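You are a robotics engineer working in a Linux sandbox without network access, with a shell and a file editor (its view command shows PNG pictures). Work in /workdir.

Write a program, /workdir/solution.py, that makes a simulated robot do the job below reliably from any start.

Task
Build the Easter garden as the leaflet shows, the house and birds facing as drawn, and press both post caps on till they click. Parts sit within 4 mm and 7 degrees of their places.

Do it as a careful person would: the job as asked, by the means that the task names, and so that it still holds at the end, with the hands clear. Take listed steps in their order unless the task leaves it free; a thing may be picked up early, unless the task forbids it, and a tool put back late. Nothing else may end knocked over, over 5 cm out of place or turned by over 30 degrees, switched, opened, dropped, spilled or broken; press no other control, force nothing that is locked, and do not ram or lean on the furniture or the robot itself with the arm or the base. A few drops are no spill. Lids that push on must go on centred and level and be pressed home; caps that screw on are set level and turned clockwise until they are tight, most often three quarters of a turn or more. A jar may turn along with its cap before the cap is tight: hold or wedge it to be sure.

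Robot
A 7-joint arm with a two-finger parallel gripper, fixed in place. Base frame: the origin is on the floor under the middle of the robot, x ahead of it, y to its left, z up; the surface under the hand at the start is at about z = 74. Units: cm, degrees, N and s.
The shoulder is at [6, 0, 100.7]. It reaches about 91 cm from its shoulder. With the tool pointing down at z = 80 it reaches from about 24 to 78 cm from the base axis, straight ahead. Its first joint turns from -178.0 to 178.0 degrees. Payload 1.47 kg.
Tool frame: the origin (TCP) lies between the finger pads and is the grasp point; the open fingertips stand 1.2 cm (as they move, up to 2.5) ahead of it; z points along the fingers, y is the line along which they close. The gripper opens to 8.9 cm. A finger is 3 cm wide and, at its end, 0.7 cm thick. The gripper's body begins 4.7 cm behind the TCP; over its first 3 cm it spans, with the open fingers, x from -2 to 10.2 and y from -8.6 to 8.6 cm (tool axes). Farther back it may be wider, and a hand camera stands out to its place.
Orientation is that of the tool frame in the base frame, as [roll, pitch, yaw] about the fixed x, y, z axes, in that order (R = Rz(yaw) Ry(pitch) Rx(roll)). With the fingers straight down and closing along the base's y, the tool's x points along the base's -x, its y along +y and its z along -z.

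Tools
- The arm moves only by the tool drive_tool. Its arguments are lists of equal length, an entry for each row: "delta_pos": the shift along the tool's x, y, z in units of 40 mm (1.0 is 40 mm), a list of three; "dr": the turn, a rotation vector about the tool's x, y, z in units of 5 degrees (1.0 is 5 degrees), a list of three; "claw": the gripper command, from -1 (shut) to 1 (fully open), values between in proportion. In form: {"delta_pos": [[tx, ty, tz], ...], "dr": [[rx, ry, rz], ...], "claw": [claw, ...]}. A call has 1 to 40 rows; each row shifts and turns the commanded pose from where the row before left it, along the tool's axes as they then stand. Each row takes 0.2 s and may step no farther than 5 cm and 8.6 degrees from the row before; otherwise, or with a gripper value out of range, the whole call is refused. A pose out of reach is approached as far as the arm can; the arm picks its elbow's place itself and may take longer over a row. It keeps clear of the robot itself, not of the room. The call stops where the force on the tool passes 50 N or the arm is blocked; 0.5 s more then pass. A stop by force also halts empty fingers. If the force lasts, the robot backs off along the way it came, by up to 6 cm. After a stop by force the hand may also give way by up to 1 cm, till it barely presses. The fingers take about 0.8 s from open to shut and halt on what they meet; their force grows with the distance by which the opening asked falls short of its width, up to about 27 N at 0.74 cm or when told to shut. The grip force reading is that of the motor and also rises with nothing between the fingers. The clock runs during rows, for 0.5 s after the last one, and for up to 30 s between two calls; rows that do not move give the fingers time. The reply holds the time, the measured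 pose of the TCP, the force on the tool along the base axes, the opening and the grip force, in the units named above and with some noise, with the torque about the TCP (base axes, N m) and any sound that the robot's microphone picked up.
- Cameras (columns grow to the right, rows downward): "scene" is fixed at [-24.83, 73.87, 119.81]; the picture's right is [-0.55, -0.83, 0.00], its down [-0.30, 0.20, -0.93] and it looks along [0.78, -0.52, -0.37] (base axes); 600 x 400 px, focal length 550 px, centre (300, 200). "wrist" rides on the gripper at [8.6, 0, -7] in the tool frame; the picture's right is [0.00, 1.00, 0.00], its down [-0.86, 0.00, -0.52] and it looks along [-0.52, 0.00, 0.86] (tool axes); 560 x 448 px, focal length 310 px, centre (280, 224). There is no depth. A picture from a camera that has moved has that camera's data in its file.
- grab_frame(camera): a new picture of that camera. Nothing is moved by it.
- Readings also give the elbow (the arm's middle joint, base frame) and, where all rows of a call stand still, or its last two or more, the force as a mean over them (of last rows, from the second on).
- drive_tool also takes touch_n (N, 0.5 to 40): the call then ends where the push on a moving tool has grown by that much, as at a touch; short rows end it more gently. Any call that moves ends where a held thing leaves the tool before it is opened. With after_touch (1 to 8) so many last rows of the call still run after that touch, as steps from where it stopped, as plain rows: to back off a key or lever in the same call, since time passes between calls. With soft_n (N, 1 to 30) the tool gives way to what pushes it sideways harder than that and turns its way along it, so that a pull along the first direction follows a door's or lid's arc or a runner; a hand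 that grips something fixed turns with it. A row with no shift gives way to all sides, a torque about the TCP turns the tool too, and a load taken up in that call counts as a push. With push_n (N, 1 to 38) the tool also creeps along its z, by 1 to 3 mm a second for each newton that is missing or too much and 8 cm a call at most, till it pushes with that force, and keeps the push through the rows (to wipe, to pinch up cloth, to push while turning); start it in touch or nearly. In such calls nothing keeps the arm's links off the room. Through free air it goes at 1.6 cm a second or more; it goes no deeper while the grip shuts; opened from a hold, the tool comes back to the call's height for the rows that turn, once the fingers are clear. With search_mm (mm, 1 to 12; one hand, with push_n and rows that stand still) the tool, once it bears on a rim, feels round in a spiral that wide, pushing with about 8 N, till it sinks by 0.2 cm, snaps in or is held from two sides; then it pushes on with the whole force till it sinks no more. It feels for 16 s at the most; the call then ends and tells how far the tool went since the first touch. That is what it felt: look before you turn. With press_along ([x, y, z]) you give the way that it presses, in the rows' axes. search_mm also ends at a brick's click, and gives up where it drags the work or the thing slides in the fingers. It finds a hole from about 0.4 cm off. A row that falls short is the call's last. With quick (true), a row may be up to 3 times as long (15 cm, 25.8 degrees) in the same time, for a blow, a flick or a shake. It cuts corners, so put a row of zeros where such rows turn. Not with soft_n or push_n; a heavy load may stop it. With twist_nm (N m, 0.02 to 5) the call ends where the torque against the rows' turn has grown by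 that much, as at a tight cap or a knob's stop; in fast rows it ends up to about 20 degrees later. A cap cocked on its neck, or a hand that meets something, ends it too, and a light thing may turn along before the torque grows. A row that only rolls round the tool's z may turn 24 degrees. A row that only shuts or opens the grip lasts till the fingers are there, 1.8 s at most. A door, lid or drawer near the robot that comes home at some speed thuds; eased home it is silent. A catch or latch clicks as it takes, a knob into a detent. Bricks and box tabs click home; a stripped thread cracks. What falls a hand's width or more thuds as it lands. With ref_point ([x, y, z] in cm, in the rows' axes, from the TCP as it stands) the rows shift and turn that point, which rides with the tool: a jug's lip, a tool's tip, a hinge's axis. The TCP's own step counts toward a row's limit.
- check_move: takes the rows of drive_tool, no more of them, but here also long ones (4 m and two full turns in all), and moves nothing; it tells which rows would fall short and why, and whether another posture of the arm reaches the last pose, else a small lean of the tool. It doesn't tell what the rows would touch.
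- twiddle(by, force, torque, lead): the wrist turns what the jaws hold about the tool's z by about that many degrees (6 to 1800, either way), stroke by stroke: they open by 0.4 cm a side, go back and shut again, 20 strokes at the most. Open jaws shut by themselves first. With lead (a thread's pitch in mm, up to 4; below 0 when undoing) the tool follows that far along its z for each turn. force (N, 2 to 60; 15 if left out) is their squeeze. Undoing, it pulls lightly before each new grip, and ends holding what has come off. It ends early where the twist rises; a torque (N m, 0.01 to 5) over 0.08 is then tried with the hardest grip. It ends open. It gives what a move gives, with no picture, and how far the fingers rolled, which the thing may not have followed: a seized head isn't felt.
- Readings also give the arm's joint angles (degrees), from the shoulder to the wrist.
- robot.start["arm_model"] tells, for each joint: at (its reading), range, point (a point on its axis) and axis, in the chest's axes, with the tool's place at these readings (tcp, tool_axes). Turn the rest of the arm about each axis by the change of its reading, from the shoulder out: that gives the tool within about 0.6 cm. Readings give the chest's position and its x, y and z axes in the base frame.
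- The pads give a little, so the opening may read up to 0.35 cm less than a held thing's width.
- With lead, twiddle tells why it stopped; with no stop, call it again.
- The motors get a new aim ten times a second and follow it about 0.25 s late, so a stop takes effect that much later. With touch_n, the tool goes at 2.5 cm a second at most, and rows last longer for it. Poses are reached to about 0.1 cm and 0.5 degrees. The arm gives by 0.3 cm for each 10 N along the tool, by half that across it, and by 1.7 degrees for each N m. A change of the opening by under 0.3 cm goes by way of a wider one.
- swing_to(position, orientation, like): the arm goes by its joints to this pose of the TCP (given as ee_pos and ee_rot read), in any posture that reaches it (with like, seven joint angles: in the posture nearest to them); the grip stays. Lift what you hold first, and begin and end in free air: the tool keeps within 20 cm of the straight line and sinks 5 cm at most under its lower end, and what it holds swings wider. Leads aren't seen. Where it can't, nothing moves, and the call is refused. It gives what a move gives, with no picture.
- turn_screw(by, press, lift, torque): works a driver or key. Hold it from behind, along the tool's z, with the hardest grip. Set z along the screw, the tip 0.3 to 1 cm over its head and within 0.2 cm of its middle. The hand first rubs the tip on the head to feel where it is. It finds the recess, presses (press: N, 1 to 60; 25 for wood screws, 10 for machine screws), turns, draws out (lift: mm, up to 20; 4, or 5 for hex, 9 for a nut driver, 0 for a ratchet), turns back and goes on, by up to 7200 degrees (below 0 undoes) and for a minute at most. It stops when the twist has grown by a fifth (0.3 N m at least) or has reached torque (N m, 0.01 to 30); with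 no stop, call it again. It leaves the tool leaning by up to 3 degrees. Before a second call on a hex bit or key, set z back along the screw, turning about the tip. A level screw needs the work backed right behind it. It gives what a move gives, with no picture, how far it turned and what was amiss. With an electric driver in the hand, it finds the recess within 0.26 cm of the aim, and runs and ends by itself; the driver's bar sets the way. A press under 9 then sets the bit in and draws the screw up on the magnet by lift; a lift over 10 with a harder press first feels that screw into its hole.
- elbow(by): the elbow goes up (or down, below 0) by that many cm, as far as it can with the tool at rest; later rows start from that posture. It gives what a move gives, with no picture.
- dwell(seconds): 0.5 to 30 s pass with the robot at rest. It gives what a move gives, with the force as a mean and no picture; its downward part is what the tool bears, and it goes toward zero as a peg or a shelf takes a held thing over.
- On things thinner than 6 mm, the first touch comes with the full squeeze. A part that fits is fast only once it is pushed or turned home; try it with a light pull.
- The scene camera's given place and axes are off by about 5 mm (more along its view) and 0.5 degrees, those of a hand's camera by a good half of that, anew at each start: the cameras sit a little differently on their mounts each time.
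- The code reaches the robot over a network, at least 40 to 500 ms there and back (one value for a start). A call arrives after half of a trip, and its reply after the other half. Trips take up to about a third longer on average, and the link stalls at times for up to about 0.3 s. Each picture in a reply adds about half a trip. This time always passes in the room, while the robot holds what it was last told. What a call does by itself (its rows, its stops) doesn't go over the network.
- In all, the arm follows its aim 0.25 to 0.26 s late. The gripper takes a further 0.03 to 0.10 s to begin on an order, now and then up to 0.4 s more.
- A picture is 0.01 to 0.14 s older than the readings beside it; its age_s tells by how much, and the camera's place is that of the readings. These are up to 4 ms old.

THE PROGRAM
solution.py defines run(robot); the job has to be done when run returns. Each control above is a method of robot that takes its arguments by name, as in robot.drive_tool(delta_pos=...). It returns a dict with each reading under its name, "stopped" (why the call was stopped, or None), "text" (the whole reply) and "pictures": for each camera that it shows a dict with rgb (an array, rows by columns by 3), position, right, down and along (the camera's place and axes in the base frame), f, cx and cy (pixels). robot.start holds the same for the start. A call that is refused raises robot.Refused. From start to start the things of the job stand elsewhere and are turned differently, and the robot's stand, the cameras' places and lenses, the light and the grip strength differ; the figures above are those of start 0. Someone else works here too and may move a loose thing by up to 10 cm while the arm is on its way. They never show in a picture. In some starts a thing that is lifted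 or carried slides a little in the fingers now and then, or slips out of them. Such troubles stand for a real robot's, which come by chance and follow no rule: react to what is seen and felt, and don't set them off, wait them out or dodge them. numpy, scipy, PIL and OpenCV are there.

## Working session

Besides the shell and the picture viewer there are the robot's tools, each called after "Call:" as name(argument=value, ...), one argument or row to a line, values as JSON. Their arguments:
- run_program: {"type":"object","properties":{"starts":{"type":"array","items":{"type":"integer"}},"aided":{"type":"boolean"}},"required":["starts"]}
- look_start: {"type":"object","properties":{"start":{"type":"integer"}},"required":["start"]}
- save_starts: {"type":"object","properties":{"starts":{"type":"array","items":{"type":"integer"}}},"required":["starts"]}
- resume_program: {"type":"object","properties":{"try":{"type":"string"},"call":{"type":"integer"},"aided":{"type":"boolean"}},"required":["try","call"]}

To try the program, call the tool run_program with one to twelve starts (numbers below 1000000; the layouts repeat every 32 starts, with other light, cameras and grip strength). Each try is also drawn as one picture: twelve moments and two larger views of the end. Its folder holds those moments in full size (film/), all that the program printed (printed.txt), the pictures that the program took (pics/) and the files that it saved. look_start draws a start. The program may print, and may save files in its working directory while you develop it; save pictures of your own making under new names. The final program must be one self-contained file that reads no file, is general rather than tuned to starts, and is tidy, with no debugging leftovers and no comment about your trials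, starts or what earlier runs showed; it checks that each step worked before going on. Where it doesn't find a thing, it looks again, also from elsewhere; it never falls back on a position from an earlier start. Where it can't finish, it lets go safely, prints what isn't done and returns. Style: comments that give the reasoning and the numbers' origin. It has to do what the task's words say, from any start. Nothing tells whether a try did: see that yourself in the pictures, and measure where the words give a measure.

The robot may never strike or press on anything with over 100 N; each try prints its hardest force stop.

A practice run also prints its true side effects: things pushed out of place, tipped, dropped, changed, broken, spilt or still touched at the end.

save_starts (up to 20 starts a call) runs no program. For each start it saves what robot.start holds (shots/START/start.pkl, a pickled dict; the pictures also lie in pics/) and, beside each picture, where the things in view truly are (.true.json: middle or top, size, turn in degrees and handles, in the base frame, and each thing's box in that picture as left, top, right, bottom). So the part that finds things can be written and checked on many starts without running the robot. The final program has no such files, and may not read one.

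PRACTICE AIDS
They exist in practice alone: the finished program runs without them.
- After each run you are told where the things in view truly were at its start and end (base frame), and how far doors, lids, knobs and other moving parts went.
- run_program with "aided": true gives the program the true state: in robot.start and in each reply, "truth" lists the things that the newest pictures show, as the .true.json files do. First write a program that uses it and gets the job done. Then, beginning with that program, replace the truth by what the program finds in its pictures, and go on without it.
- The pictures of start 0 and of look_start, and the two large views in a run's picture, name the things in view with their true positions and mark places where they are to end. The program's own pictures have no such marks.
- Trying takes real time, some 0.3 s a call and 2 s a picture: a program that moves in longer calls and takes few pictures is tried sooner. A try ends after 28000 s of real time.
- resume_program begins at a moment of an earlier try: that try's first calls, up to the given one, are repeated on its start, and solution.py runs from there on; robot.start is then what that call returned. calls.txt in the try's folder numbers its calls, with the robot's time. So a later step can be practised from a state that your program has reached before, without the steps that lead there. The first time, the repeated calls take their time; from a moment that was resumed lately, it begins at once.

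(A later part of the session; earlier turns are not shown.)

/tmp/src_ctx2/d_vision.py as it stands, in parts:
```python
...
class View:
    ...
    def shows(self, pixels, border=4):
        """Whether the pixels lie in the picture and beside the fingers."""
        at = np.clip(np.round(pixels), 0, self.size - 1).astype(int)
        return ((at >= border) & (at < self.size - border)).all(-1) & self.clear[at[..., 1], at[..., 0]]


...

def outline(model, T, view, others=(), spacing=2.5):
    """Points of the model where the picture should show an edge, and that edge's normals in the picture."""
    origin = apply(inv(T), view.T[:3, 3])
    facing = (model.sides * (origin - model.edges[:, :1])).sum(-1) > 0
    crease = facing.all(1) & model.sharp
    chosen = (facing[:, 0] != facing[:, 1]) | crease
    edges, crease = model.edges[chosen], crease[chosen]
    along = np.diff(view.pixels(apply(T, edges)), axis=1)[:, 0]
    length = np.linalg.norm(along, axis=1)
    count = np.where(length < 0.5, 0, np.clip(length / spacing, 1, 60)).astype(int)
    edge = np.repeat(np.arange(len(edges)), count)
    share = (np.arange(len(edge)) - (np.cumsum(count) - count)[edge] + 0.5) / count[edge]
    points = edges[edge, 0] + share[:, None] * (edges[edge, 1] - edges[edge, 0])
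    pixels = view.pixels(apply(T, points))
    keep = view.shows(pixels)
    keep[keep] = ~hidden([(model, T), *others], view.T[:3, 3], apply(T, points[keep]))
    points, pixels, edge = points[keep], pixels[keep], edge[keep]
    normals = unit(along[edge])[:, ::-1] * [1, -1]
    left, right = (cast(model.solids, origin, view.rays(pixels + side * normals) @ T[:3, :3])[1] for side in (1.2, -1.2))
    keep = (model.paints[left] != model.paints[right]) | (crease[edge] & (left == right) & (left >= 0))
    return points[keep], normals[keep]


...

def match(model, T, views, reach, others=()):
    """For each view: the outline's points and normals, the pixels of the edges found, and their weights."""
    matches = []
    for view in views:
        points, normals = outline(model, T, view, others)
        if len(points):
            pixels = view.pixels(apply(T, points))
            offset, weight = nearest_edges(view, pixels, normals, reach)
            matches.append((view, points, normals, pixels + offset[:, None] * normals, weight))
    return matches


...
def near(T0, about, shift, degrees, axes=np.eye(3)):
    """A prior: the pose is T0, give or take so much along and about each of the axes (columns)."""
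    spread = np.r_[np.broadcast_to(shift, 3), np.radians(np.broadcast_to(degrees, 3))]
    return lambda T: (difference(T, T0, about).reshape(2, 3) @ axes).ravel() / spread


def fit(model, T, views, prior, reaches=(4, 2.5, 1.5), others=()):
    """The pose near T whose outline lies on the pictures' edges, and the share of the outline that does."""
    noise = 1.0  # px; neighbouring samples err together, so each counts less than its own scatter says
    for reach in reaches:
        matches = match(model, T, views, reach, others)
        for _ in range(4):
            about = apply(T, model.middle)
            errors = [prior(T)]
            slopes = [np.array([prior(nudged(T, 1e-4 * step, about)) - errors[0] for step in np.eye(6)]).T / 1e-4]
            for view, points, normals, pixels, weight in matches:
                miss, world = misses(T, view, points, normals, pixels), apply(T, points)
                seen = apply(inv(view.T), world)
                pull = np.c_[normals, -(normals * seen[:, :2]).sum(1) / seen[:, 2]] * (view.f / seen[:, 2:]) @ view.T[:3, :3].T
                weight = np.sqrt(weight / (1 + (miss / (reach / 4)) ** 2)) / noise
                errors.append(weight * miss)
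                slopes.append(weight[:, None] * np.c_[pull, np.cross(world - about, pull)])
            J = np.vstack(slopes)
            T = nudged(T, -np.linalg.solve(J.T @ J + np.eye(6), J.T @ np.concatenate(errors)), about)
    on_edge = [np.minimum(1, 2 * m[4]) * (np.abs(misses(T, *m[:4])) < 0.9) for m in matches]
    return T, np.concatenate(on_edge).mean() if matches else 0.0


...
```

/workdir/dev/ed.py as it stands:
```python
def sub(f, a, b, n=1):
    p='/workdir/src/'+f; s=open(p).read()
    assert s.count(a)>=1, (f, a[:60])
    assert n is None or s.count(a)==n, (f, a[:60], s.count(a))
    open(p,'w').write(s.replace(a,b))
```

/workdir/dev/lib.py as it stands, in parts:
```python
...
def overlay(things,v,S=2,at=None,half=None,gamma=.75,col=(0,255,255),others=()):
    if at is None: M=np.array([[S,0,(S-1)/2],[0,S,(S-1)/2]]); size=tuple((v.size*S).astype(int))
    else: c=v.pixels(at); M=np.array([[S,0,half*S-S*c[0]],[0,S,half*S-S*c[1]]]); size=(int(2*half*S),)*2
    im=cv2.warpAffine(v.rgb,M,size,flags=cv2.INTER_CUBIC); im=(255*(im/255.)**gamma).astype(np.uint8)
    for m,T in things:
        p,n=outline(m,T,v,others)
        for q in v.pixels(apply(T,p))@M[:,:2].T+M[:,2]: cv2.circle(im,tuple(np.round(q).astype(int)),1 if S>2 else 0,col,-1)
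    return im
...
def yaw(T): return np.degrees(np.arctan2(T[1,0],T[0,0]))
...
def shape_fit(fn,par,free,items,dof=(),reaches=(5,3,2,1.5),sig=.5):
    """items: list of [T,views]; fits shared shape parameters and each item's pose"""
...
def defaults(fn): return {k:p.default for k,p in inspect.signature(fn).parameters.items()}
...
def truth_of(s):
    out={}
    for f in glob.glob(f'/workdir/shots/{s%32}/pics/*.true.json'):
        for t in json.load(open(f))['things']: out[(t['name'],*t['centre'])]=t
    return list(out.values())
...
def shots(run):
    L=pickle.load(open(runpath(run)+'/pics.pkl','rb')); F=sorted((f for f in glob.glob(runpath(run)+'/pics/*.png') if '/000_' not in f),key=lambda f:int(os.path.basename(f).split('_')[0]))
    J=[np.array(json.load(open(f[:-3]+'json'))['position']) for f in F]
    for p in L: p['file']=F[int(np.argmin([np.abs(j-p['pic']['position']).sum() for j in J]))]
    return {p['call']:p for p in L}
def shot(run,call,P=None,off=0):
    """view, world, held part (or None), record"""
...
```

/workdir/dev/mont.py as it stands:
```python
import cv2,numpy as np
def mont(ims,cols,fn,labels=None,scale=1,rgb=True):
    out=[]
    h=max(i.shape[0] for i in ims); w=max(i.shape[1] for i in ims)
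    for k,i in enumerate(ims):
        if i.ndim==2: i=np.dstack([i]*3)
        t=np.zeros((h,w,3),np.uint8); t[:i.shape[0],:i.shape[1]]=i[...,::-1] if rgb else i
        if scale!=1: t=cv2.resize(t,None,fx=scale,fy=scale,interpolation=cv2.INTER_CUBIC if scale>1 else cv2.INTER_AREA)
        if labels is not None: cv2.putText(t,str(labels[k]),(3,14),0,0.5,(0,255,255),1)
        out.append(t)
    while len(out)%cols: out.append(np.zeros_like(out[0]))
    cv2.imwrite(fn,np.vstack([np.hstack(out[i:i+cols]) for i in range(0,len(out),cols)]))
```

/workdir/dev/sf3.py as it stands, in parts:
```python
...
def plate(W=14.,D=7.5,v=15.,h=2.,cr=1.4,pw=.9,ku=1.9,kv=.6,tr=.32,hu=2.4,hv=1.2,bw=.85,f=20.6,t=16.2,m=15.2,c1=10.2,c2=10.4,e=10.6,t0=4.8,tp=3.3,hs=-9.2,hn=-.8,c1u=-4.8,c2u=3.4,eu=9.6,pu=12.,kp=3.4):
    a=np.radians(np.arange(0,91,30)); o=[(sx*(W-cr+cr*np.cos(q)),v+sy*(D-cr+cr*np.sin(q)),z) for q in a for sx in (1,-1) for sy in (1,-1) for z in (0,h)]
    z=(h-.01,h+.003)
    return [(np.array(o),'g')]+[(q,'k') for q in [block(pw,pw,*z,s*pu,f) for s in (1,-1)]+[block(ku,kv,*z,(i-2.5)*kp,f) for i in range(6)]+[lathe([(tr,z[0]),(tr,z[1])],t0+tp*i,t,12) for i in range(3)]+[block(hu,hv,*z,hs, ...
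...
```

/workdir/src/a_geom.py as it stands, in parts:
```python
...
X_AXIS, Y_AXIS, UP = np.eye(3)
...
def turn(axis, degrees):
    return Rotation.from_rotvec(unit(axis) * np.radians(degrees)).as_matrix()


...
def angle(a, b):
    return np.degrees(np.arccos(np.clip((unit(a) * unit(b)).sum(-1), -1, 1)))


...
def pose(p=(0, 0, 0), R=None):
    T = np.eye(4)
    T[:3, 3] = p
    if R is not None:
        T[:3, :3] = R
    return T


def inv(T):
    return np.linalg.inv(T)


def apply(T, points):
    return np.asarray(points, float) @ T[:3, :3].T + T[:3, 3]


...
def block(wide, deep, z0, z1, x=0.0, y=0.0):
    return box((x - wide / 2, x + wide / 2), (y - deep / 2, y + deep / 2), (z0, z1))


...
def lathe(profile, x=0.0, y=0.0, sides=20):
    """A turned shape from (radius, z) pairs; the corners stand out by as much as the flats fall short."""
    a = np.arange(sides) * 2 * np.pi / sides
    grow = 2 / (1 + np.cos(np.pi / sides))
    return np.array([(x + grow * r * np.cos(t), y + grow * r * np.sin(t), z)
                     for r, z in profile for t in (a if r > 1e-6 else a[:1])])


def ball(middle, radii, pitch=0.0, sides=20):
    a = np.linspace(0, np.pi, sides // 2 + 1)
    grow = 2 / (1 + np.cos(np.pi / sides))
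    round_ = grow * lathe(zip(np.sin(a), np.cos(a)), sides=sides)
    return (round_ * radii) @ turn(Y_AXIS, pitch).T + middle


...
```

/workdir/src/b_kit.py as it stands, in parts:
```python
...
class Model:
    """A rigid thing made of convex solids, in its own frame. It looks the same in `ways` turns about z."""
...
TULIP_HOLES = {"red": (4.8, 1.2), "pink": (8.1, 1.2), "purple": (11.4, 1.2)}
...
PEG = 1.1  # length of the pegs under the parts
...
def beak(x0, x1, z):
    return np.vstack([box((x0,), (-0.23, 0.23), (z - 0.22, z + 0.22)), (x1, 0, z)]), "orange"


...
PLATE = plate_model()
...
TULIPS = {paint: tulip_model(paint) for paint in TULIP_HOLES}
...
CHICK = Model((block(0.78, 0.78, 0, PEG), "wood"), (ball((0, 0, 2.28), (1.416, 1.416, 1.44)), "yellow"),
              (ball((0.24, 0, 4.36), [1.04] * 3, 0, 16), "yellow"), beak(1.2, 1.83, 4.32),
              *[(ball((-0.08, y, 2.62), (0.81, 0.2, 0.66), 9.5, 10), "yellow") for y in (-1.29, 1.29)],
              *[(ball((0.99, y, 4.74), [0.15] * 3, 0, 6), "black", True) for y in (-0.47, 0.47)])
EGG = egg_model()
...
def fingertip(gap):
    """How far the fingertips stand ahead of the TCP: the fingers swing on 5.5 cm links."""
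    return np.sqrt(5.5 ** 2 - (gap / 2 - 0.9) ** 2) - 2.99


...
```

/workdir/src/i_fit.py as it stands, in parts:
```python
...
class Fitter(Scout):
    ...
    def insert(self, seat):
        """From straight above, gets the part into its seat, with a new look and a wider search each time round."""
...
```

View /workdir/v/a.png

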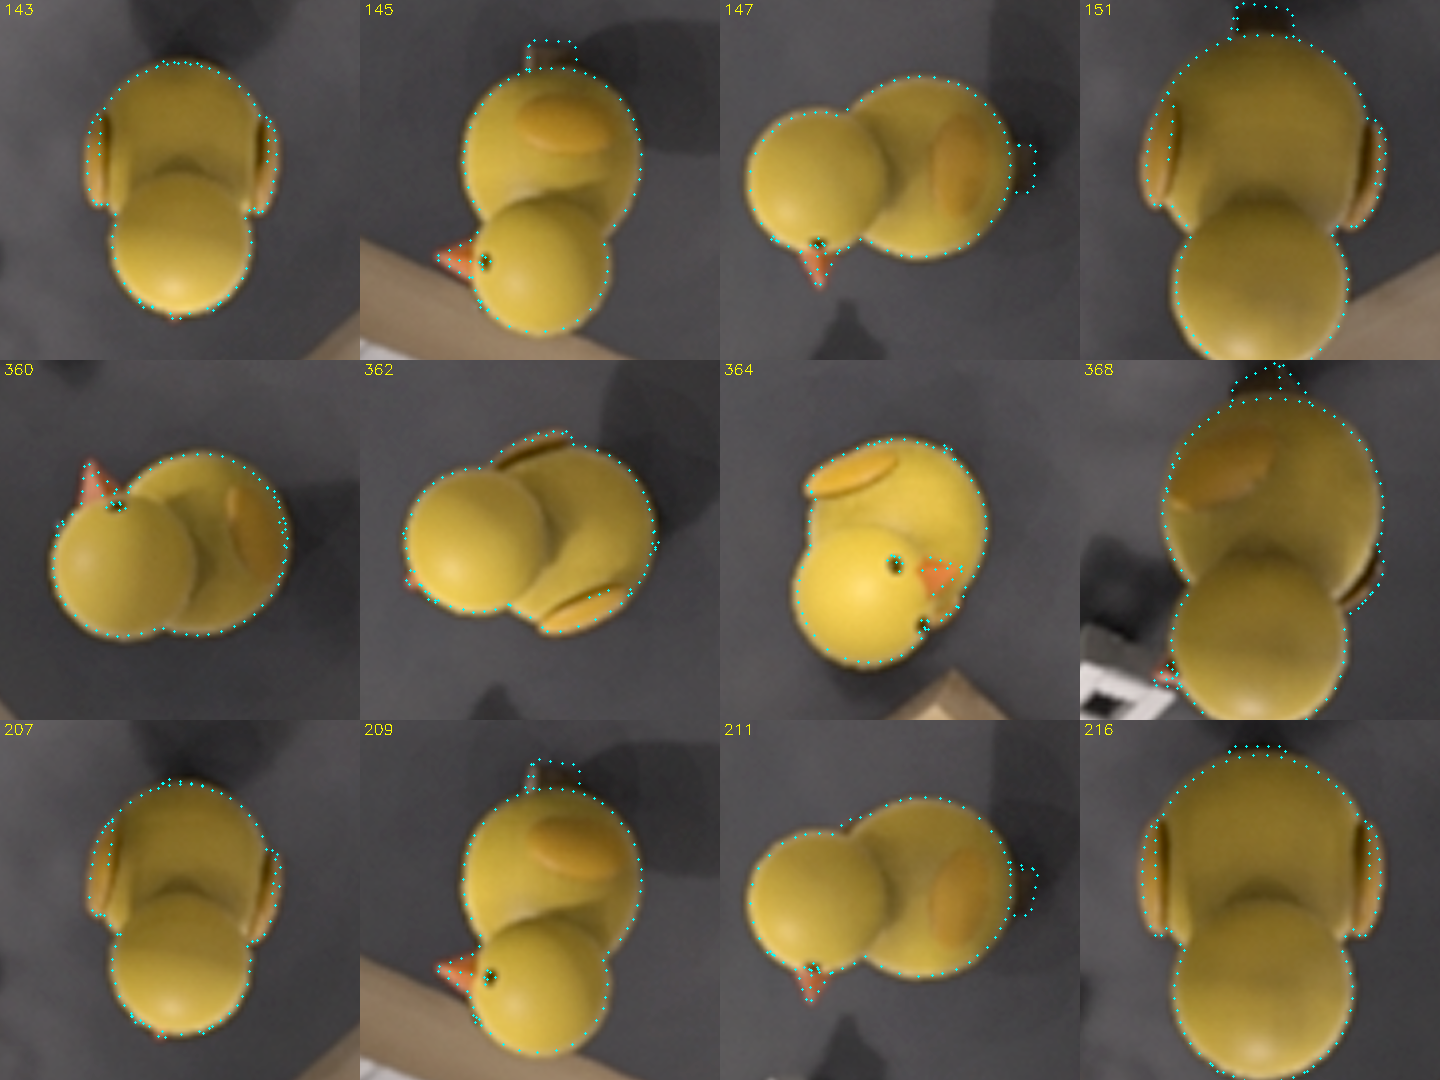

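```bash
cd /workdir && cat > /tmp/p.py <<'EOF'
import sys; sys.path.insert(0,'/workdir/dev')
from ed import sub
sub('d_vision.py','''def outline(model, T, view, others=(), spacing=2.5):
    """Points of the model where the picture should show an edge, and that edge's normals in the picture."""
''','''def outline(model, T, view, others=(), below=None):
    """Points of the model where the picture should show an edge, and that edge's normals in the picture.

    With `below`, only the foot up to that height counts, and is sampled closely.
    """
''')
sub('d_vision.py','''    count = np.where(length < 0.5, 0, np.clip(length / spacing, 1, 60)).astype(int)
''','''    count = np.where(length < 0.5, 0, np.clip(length / (0.6 if below else 2.5), 1, 200 if below else 60)).astype(int)
''')
sub('d_vision.py','''    keep = view.shows(pixels)
''','''    keep = view.shows(pixels) & (points[:, 2] < (below or np.inf))
''')
sub('d_vision.py','def match(model, T, views, reach, others=()):','def match(model, T, views, reach, others=(), below=None):')
sub('d_vision.py','outline(model, T, view, others)','outline(model, T, view, others, below)')
sub('d_vision.py','def fit(model, T, views, prior, reaches=(4, 2.5, 1.5), others=()):','def fit(model, T, views, prior, reaches=(4, 2.5, 1.5), others=(), below=None):')
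sub('d_vision.py','matches = match(model, T, views, reach, others)','matches = match(model, T, views, reach, others, below)')
EOF
python3 /tmp/p.py; cd dev; cat > t18.py <<'EOF'
from lib import *
def inf2(model, held, view, dbg=None):
    tool, T = view.tool, view.tool @ held
    pinch = tool @ pose((0, 0, fingertip(view.gap) - 1))
    centre = apply(inv(T), pinch[:3, 3])
    def fitted(guess, shift, degrees, spin=0, **k):
        prior = near(guess, centre, shift, degrees, tool[:3,:3])
        return fit(model, guess, [view], prior, **k)
    best, sup = fitted(T, (0.05,0.06,0.05), 1.0)
    b0=best
    def foot(guess, spin):
        prior = near(guess, centre, 0.02, (2,2,spin), guess[:3,:3])
        F, s = fit(model, guess, [view], prior, (3,2,1.5), below=PEG)
        n=len(outline(model,F,view,(),PEG)[0])
        return F, s, n
    if model is EGG or SCAN and model is CHICK:
        fs=[foot(best @ pose(R=turn(UP, a)), 5) for a in range(-40, 50, 10)]
        if dbg: print([ (round(yaw(inv(T)@f[0])),round(f[1],2),f[2]) for f in fs])
        F,s,n=max(fs,key=lambda f:(f[1]-.5)*f[2])
    else: F,s,n=foot(best,3 if model is CHICK else 1)
    return inv(tool)@b0, sup, inv(tool)@F, s, n
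SCAN=1
ims=[];lab=[]
for run,groups in (('14s10',[(67,70),(101,104),(133,),(159,162,192,197),(224,227,258,289,322),(376,379),(404,407,412),(440,443),(469,472),(501,504)]),('14s2',[(40,43)])):
    P=shots(run)
    for g in groups:
        H0=shot(run,g[0],P)[3]['held']
        for c in g:
            v,W,part,p=shot(run,c,P); t=time.time(); B,sb,F,s,n=inf2(part.model,H0,v,0)
            d=lambda H:f"{(H[:3,3]-H0[:3,3]).round(2)} spin {yaw(inv(H0)@H):5.1f}"
            print(run,c,part.name,'body',d(B),f'{sb:.2f}','foot',d(F),f'{s:.2f} {n} {time.time()-t:.1f}s')
            ims.append(overlay([(part.model,v.tool@F)],v,5,apply(v.tool@F,(0,0,.5)),22,gamma=.6)); lab.append(c)
mont(ims,7,'../v/a.png',lab)
EOF
python3 t18.py
```

```text
14s10 67 red tulip body [-0.08 -0.06 -0.01] spin  -0.3 0.56 foot [-0.09 -0.07 -0.  ] spin  -0.3 0.88 100 0.0s
14s10 70 red tulip body [-0.11 -0.08  0.02] spin  -0.2 0.60 foot [-0.11 -0.08  0.03] spin  -0.2 1.00 100 0.0s
14s10 101 hen body [ 0.06 -0.07  0.  ] spin   0.3 0.76 foot [-0.14 -0.07  0.08] spin   0.4 1.00 83 0.0s
14s10 104 hen body [ 0.04 -0.07 -0.  ] spin   0.6 0.51 foot [ 0.04 -0.07 -0.01] spin   0.6 0.44 90 0.0s
14s10 133 chick body [-0.03 -0.06 -0.02] spin  -0.0 0.79 foot [-0.14 -0.09  0.  ] spin  -4.4 0.84 120 0.2s
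14s10 159 chick body [ 0.05 -0.08 -0.03] spin  -0.1 0.91 foot [ 0.08 -0.   -0.04] spin   9.1 0.91 126 0.2s
14s10 162 chick body [-0.02 -0.07 -0.02] spin  -0.1 0.94 foot [-0.06 -0.07 -0.01] spin  -0.1 0.98 123 0.2s
14s10 192 chick body [-0.01 -0.07 -0.03] spin  -0.1 0.80 foot [-0.09 -0.08 -0.01] spin  -1.5 1.00 121 0.2s
14s10 197 chick body [-0.   -0.08 -0.05] spin  -0.2 0.83 foot [-0.04 -0.1  -0.04] spin  -4.1 0.91 125 0.2s
14s10 224 chick body [-0.01 -0.08 -0.02] spin  -0.0 0.81 foot [-0.07 -0.08 -0.01] spin  -0.9 0.99 97 0.2s
14s10 227 chick body [ 0.03 -0.08 -0.01] spin   0.1 0.81 foot [-0.07 -0.08  0.02] spin  -0.5 0.81 94 0.1s
14s10 258 chick body [ 0.03 -0.06 -0.02] spin   0.2 0.84 foot [-0.07 -0.06  0.  ] spin   0.1 0.97 94 0.2s
14s10 289 chick body [ 0.03 -0.07 -0.02] spin   0.1 0.82 foot [-0.07 -0.07  0.  ] spin  -2.1 0.99 93 0.3s
14s10 322 chick body [ 0.09 -0.07 -0.05] spin  -0.0 0.83 foot [-0.08 -0.08 -0.  ] spin   0.1 0.91 91 0.3s
14s10 376 chick body [ 0.03 -0.07 -0.04] spin   0.3 0.70 foot [ 0.01 -0.1  -0.04] spin  17.9 0.91 130 0.2s
14s10 379 chick body [ 0.04 -0.05 -0.02] spin   0.2 0.62 foot [ 0.02 -0.07 -0.01] spin  19.6 0.64 129 0.2s
14s10 404 chick body [ 0.02 -0.08 -0.  ] spin   0.0 0.80 foot [-0.09 -0.07  0.02] spin   2.6 0.75 125 0.2s
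14s10 407 chick body [ 0.01 -0.08  0.  ] spin   0.0 0.82 foot [-0.08 -0.07  0.02] spin   0.1 0.76 126 0.2s
14s10 412 chick body [ 0.02 -0.05 -0.03] spin  -0.0 0.69 foot [ 0.03 -0.05 -0.03] spin   1.0 0.43 131 0.3s
14s10 440 chick body [ 0.01 -0.09 -0.01] spin   0.2 0.80 foot [-0.08 -0.09  0.01] spin   3.6 0.81 125 0.3s
14s10 443 chick body [ 0.02 -0.1  -0.01] spin   0.2 0.82 foot [-0.05 -0.1   0.01] spin   3.6 0.75 127 0.3s
14s10 469 chick body [ 0.02 -0.07 -0.03] spin  -0.6 0.74 foot [-0.04 -0.07 -0.02] spin  -0.9 0.97 123 0.3s
14s10 472 chick body [ 0.02 -0.07 -0.04] spin  -1.0 0.76 foot [ 0.03 -0.09 -0.05] spin  -3.5 0.92 124 0.2s
14s10 501 egg body [-0.06 -0.03 -0.05] spin  -0.1 0.84 foot [-0.18 -0.05 -0.01] spin  -4.7 0.99 131 0.3s
14s10 504 egg body [-0.04 -0.03 -0.05] spin  -0.0 0.90 foot [-0.02 -0.04 -0.06] spin  -1.8 0.78 147 0.3s
14s2 40 red tulip body [-0.1  -0.01  0.02] spin  -0.2 0.85 foot [-0.11 -0.01  0.02] spin  -0.4 1.00 96 0.0s
14s2 43 red tulip body [-0.1  -0.01  0.01] spin  -0.2 0.88 foot [-0.1  -0.    0.01] spin  -0.4 1.00 96 0.0s
```

```bash
cd /workdir/dev && cat > t19.py <<'EOF'
from lib import *
ims=[];lab=[]
for run,(c,c2) in (('14s2',(43,73)),('14s10',(70,82))):
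    P=shots(run); v,W,part,p=shot(run,c,P); T=v.tool@p['held']
    hole=apply(W.plate.T,(*TULIP_HOLES['red'],2))
    ims.append(overlay([(part.model,T),(PLATE,W.plate.T)],v,2,gamma=.7)[:620,200:920]); lab.append(c)
    ims.append(overlay([(part.model,T),(PLATE,W.plate.T)],v,14,hole-[0,0,-.4],22,gamma=.7)); lab.append(c)
    print('sight',angle(v.T[:3,3]-T[:3,3],UP),np.linalg.norm(v.T[:3,3]-T[:3,3]), 'foot',apply(inv(W.plate.T),T[:3,3]), 'cam',apply(inv(W.plate.T),v.T[:3,3]))
mont(ims,2,'../v/a.png',lab)
EOF
python3 t19.py; sed -n '/sink -> aim \[-0.01  0.17/,/standing/p' ../runs/014_start2/log.txt | cut -c1-150;  grep -B14 -m1 'hover \[ 0.09 0.05' ../runs/014_start2/log.txt | cut -c1-150
```

```text
sight 55.56986240596064 15.511139935868787 foot [4.773 1.281 2.582] cam [12.419 11.539 11.351]
sight 56.58992724082832 14.96089397705378 foot [4.799 1.169 2.522] cam [13.374 10.244 10.766]
[  65   161]     sink -> aim [-0.01  0.17] -0.0 hover [0.06 0.14 1.38] end [-0.05  0.16  1.2 ] -0.3 F [-0.2 -0.6  0.5]
[  66   162]     . 3.5 F [0.4, 0.3, 0.6] gap 2.03 foot [ 0.04 -0.22  1.43] 0.3 |  | 
[  67   166]       . 3.5 F [-1.6, 0.3, -0.2] gap 2.03 foot [ 0.08 -0.23  0.71] 0.3 |  | 
[  68   169]       . 3.5 F [-0.5, 0.9, 0.8] gap 2.03 foot [ 0.04 -0.19  0.01] 0.3 | row 11: TOUCH | 
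[  68   169]     sink -> aim [ 0.03 -0.2 ] -0.0 hover [ 0.04 -0.22  1.43] end [ 0.04 -0.19  0.01] 0.3 F [-0.5  0.9  0.8]
[  73   174]   standing -> red tulip -0.03 n1 [-0.14 -0.03 -0.03] turn 2.1
```

View /workdir/v/a.png

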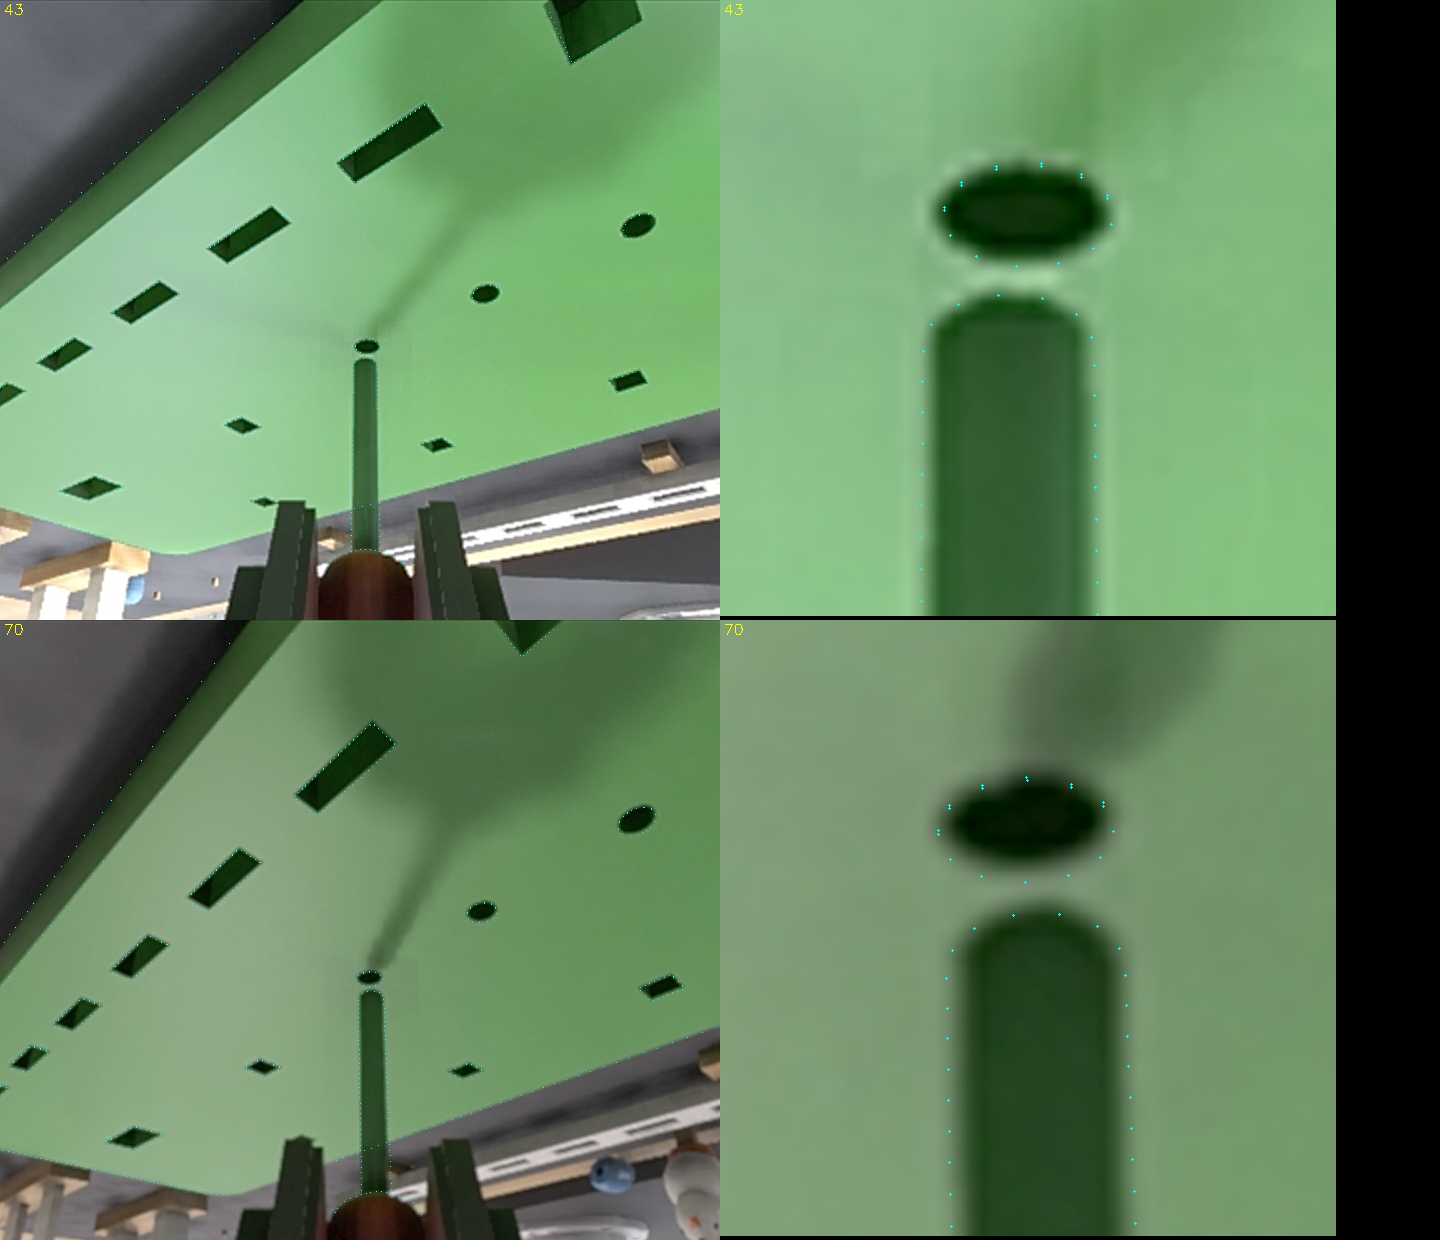

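```bash
cd /workdir/dev && python3 t18.py >/dev/null
```

```text
(no output)
```

View /workdir/v/a.png

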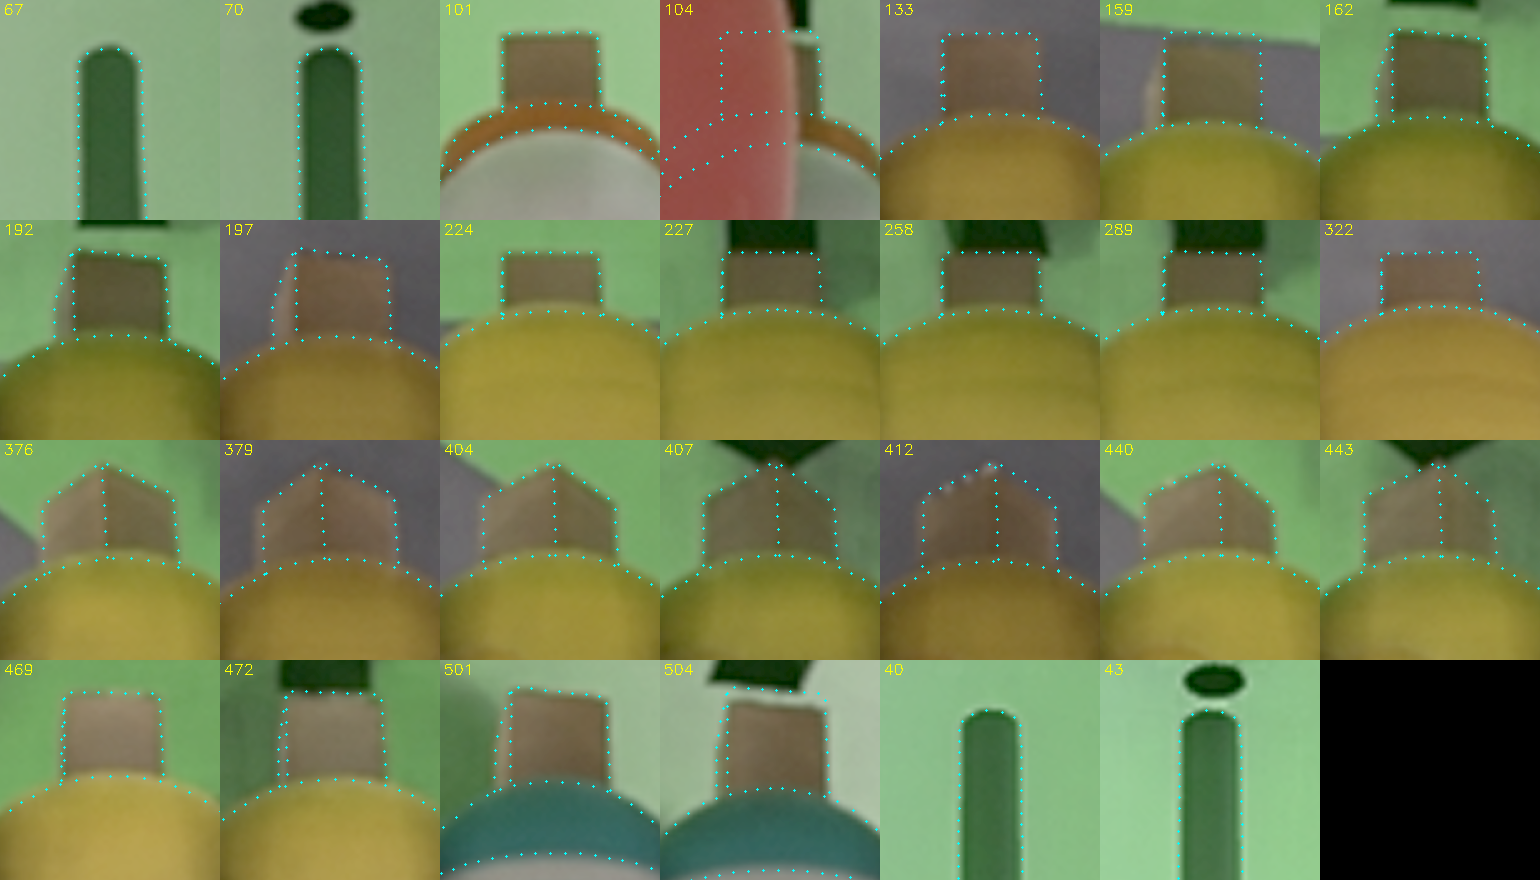

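```bash
cd /workdir/dev && cat > t20.py <<'EOF'
from lib import *
def chick(z0=0.0,w=0.78,zb=2.28,rb=1.416,hb=1.44,zh=4.36,rh=1.04):
    return [(block(w, w, z0, PEG+.1), "wood"), (ball((0, 0, 2.28), (rb, rb, hb)), "yellow"),(ball((0.24, 0, zh), [rh] * 3, 0, 16), "yellow"), beak(1.2, 1.83, 4.32),
              *[(ball((-0.08, y, 2.62), (0.81, 0.2, 0.66), 9.5, 10), "yellow") for y in (-1.29, 1.29)],
              *[(ball((0.99, y, 4.74), [0.15] * 3, 0, 6), "black", True) for y in (-0.47, 0.47)]]
def tul(z0=0.0,r=0.3):
    return [(lathe([(r, z0), (r, 5)], sides=12), "stem"),(lathe([(0.35, 4.83), (0.77, 5.03), (1.02, 5.5), (1.075, 6), (1.03, 6.6), (0.9, 7.25)]), 'red')]
P=shots('14s10'); _,W,_,p=shot('14s10',340,P); part=[t for t in W.parts if t.model is CHICK and np.linalg.norm((inv(W.kit)@t.T)[:2,3]-(16,-.5))<6][0]
vs=[shot('14s10',c,P)[0] for c in (332,334,336,340)]; it=[[part.T,vs]]
par=shape_fit(chick,defaults(chick),['z0','w'],it,range(6),(3,2,1.5),2)
ims=[overlay([(Model(*chick(**par)),it[0][0])],v,5,apply(it[0][0],(0,0,1.5)),36,gamma=.6) for v in vs]
_,W,_,p=shot('14s10',59,P); part=[t for t in W.parts if t.model is TULIPS['red']][0]
vs=[shot('14s10',c,P)[0] for c in (52,54,56,59)]; it=[[part.T,vs]]
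par=shape_fit(tul,defaults(tul),['z0','r'],it,range(5),(3,2,1.5),2)
ims+=[overlay([(Model(*tul(**par)),it[0][0])],v,2.5,apply(it[0][0],(0,0,3.5)),72,gamma=.6) for v in vs]
mont(ims,4,'../v/a.png')
print([ (t['name'],t['size']) for t in truth_of(10)])
EOF
python3 t20.py
```

```text
chick med 0.41 {'z0': 0.038, 'w': 0.789}
tul med 0.24 {'z0': 0.002, 'r': 0.319}
[('fence picket', [1.8, 0.5, 7.8]), ('fence picket', [1.8, 0.5, 7.8]), ('fence picket', [1.8, 0.5, 7.8]), ('fence picket', [1.8, 0.5, 7.8]), ('fence picket', [1.8, 0.5, 7.8]), ('fence picket', [1.8, 0.5, 7.8]), ('fence post', [1.6, 1.6, 6.5]), ('fence post', [1.6, 1.6, 6.5]), ('fence rail', [26.0, 1.7, 0.8]), ('hen house', [4.8, 4.0, 6.8]), ('hen house roof', [6.2, 4.8, 2.8]), ('wooden tulip', [2.1, 2.1, 7.2]), ('wooden tulip', [2.1, 2.1, 7.2]), ('wooden tulip', [2.1, 2.1, 7.2]), ('wooden hen', [4.9, 2.4, 6.2]), ('peg chick', [2.8, 3.2, 5.4])]
```

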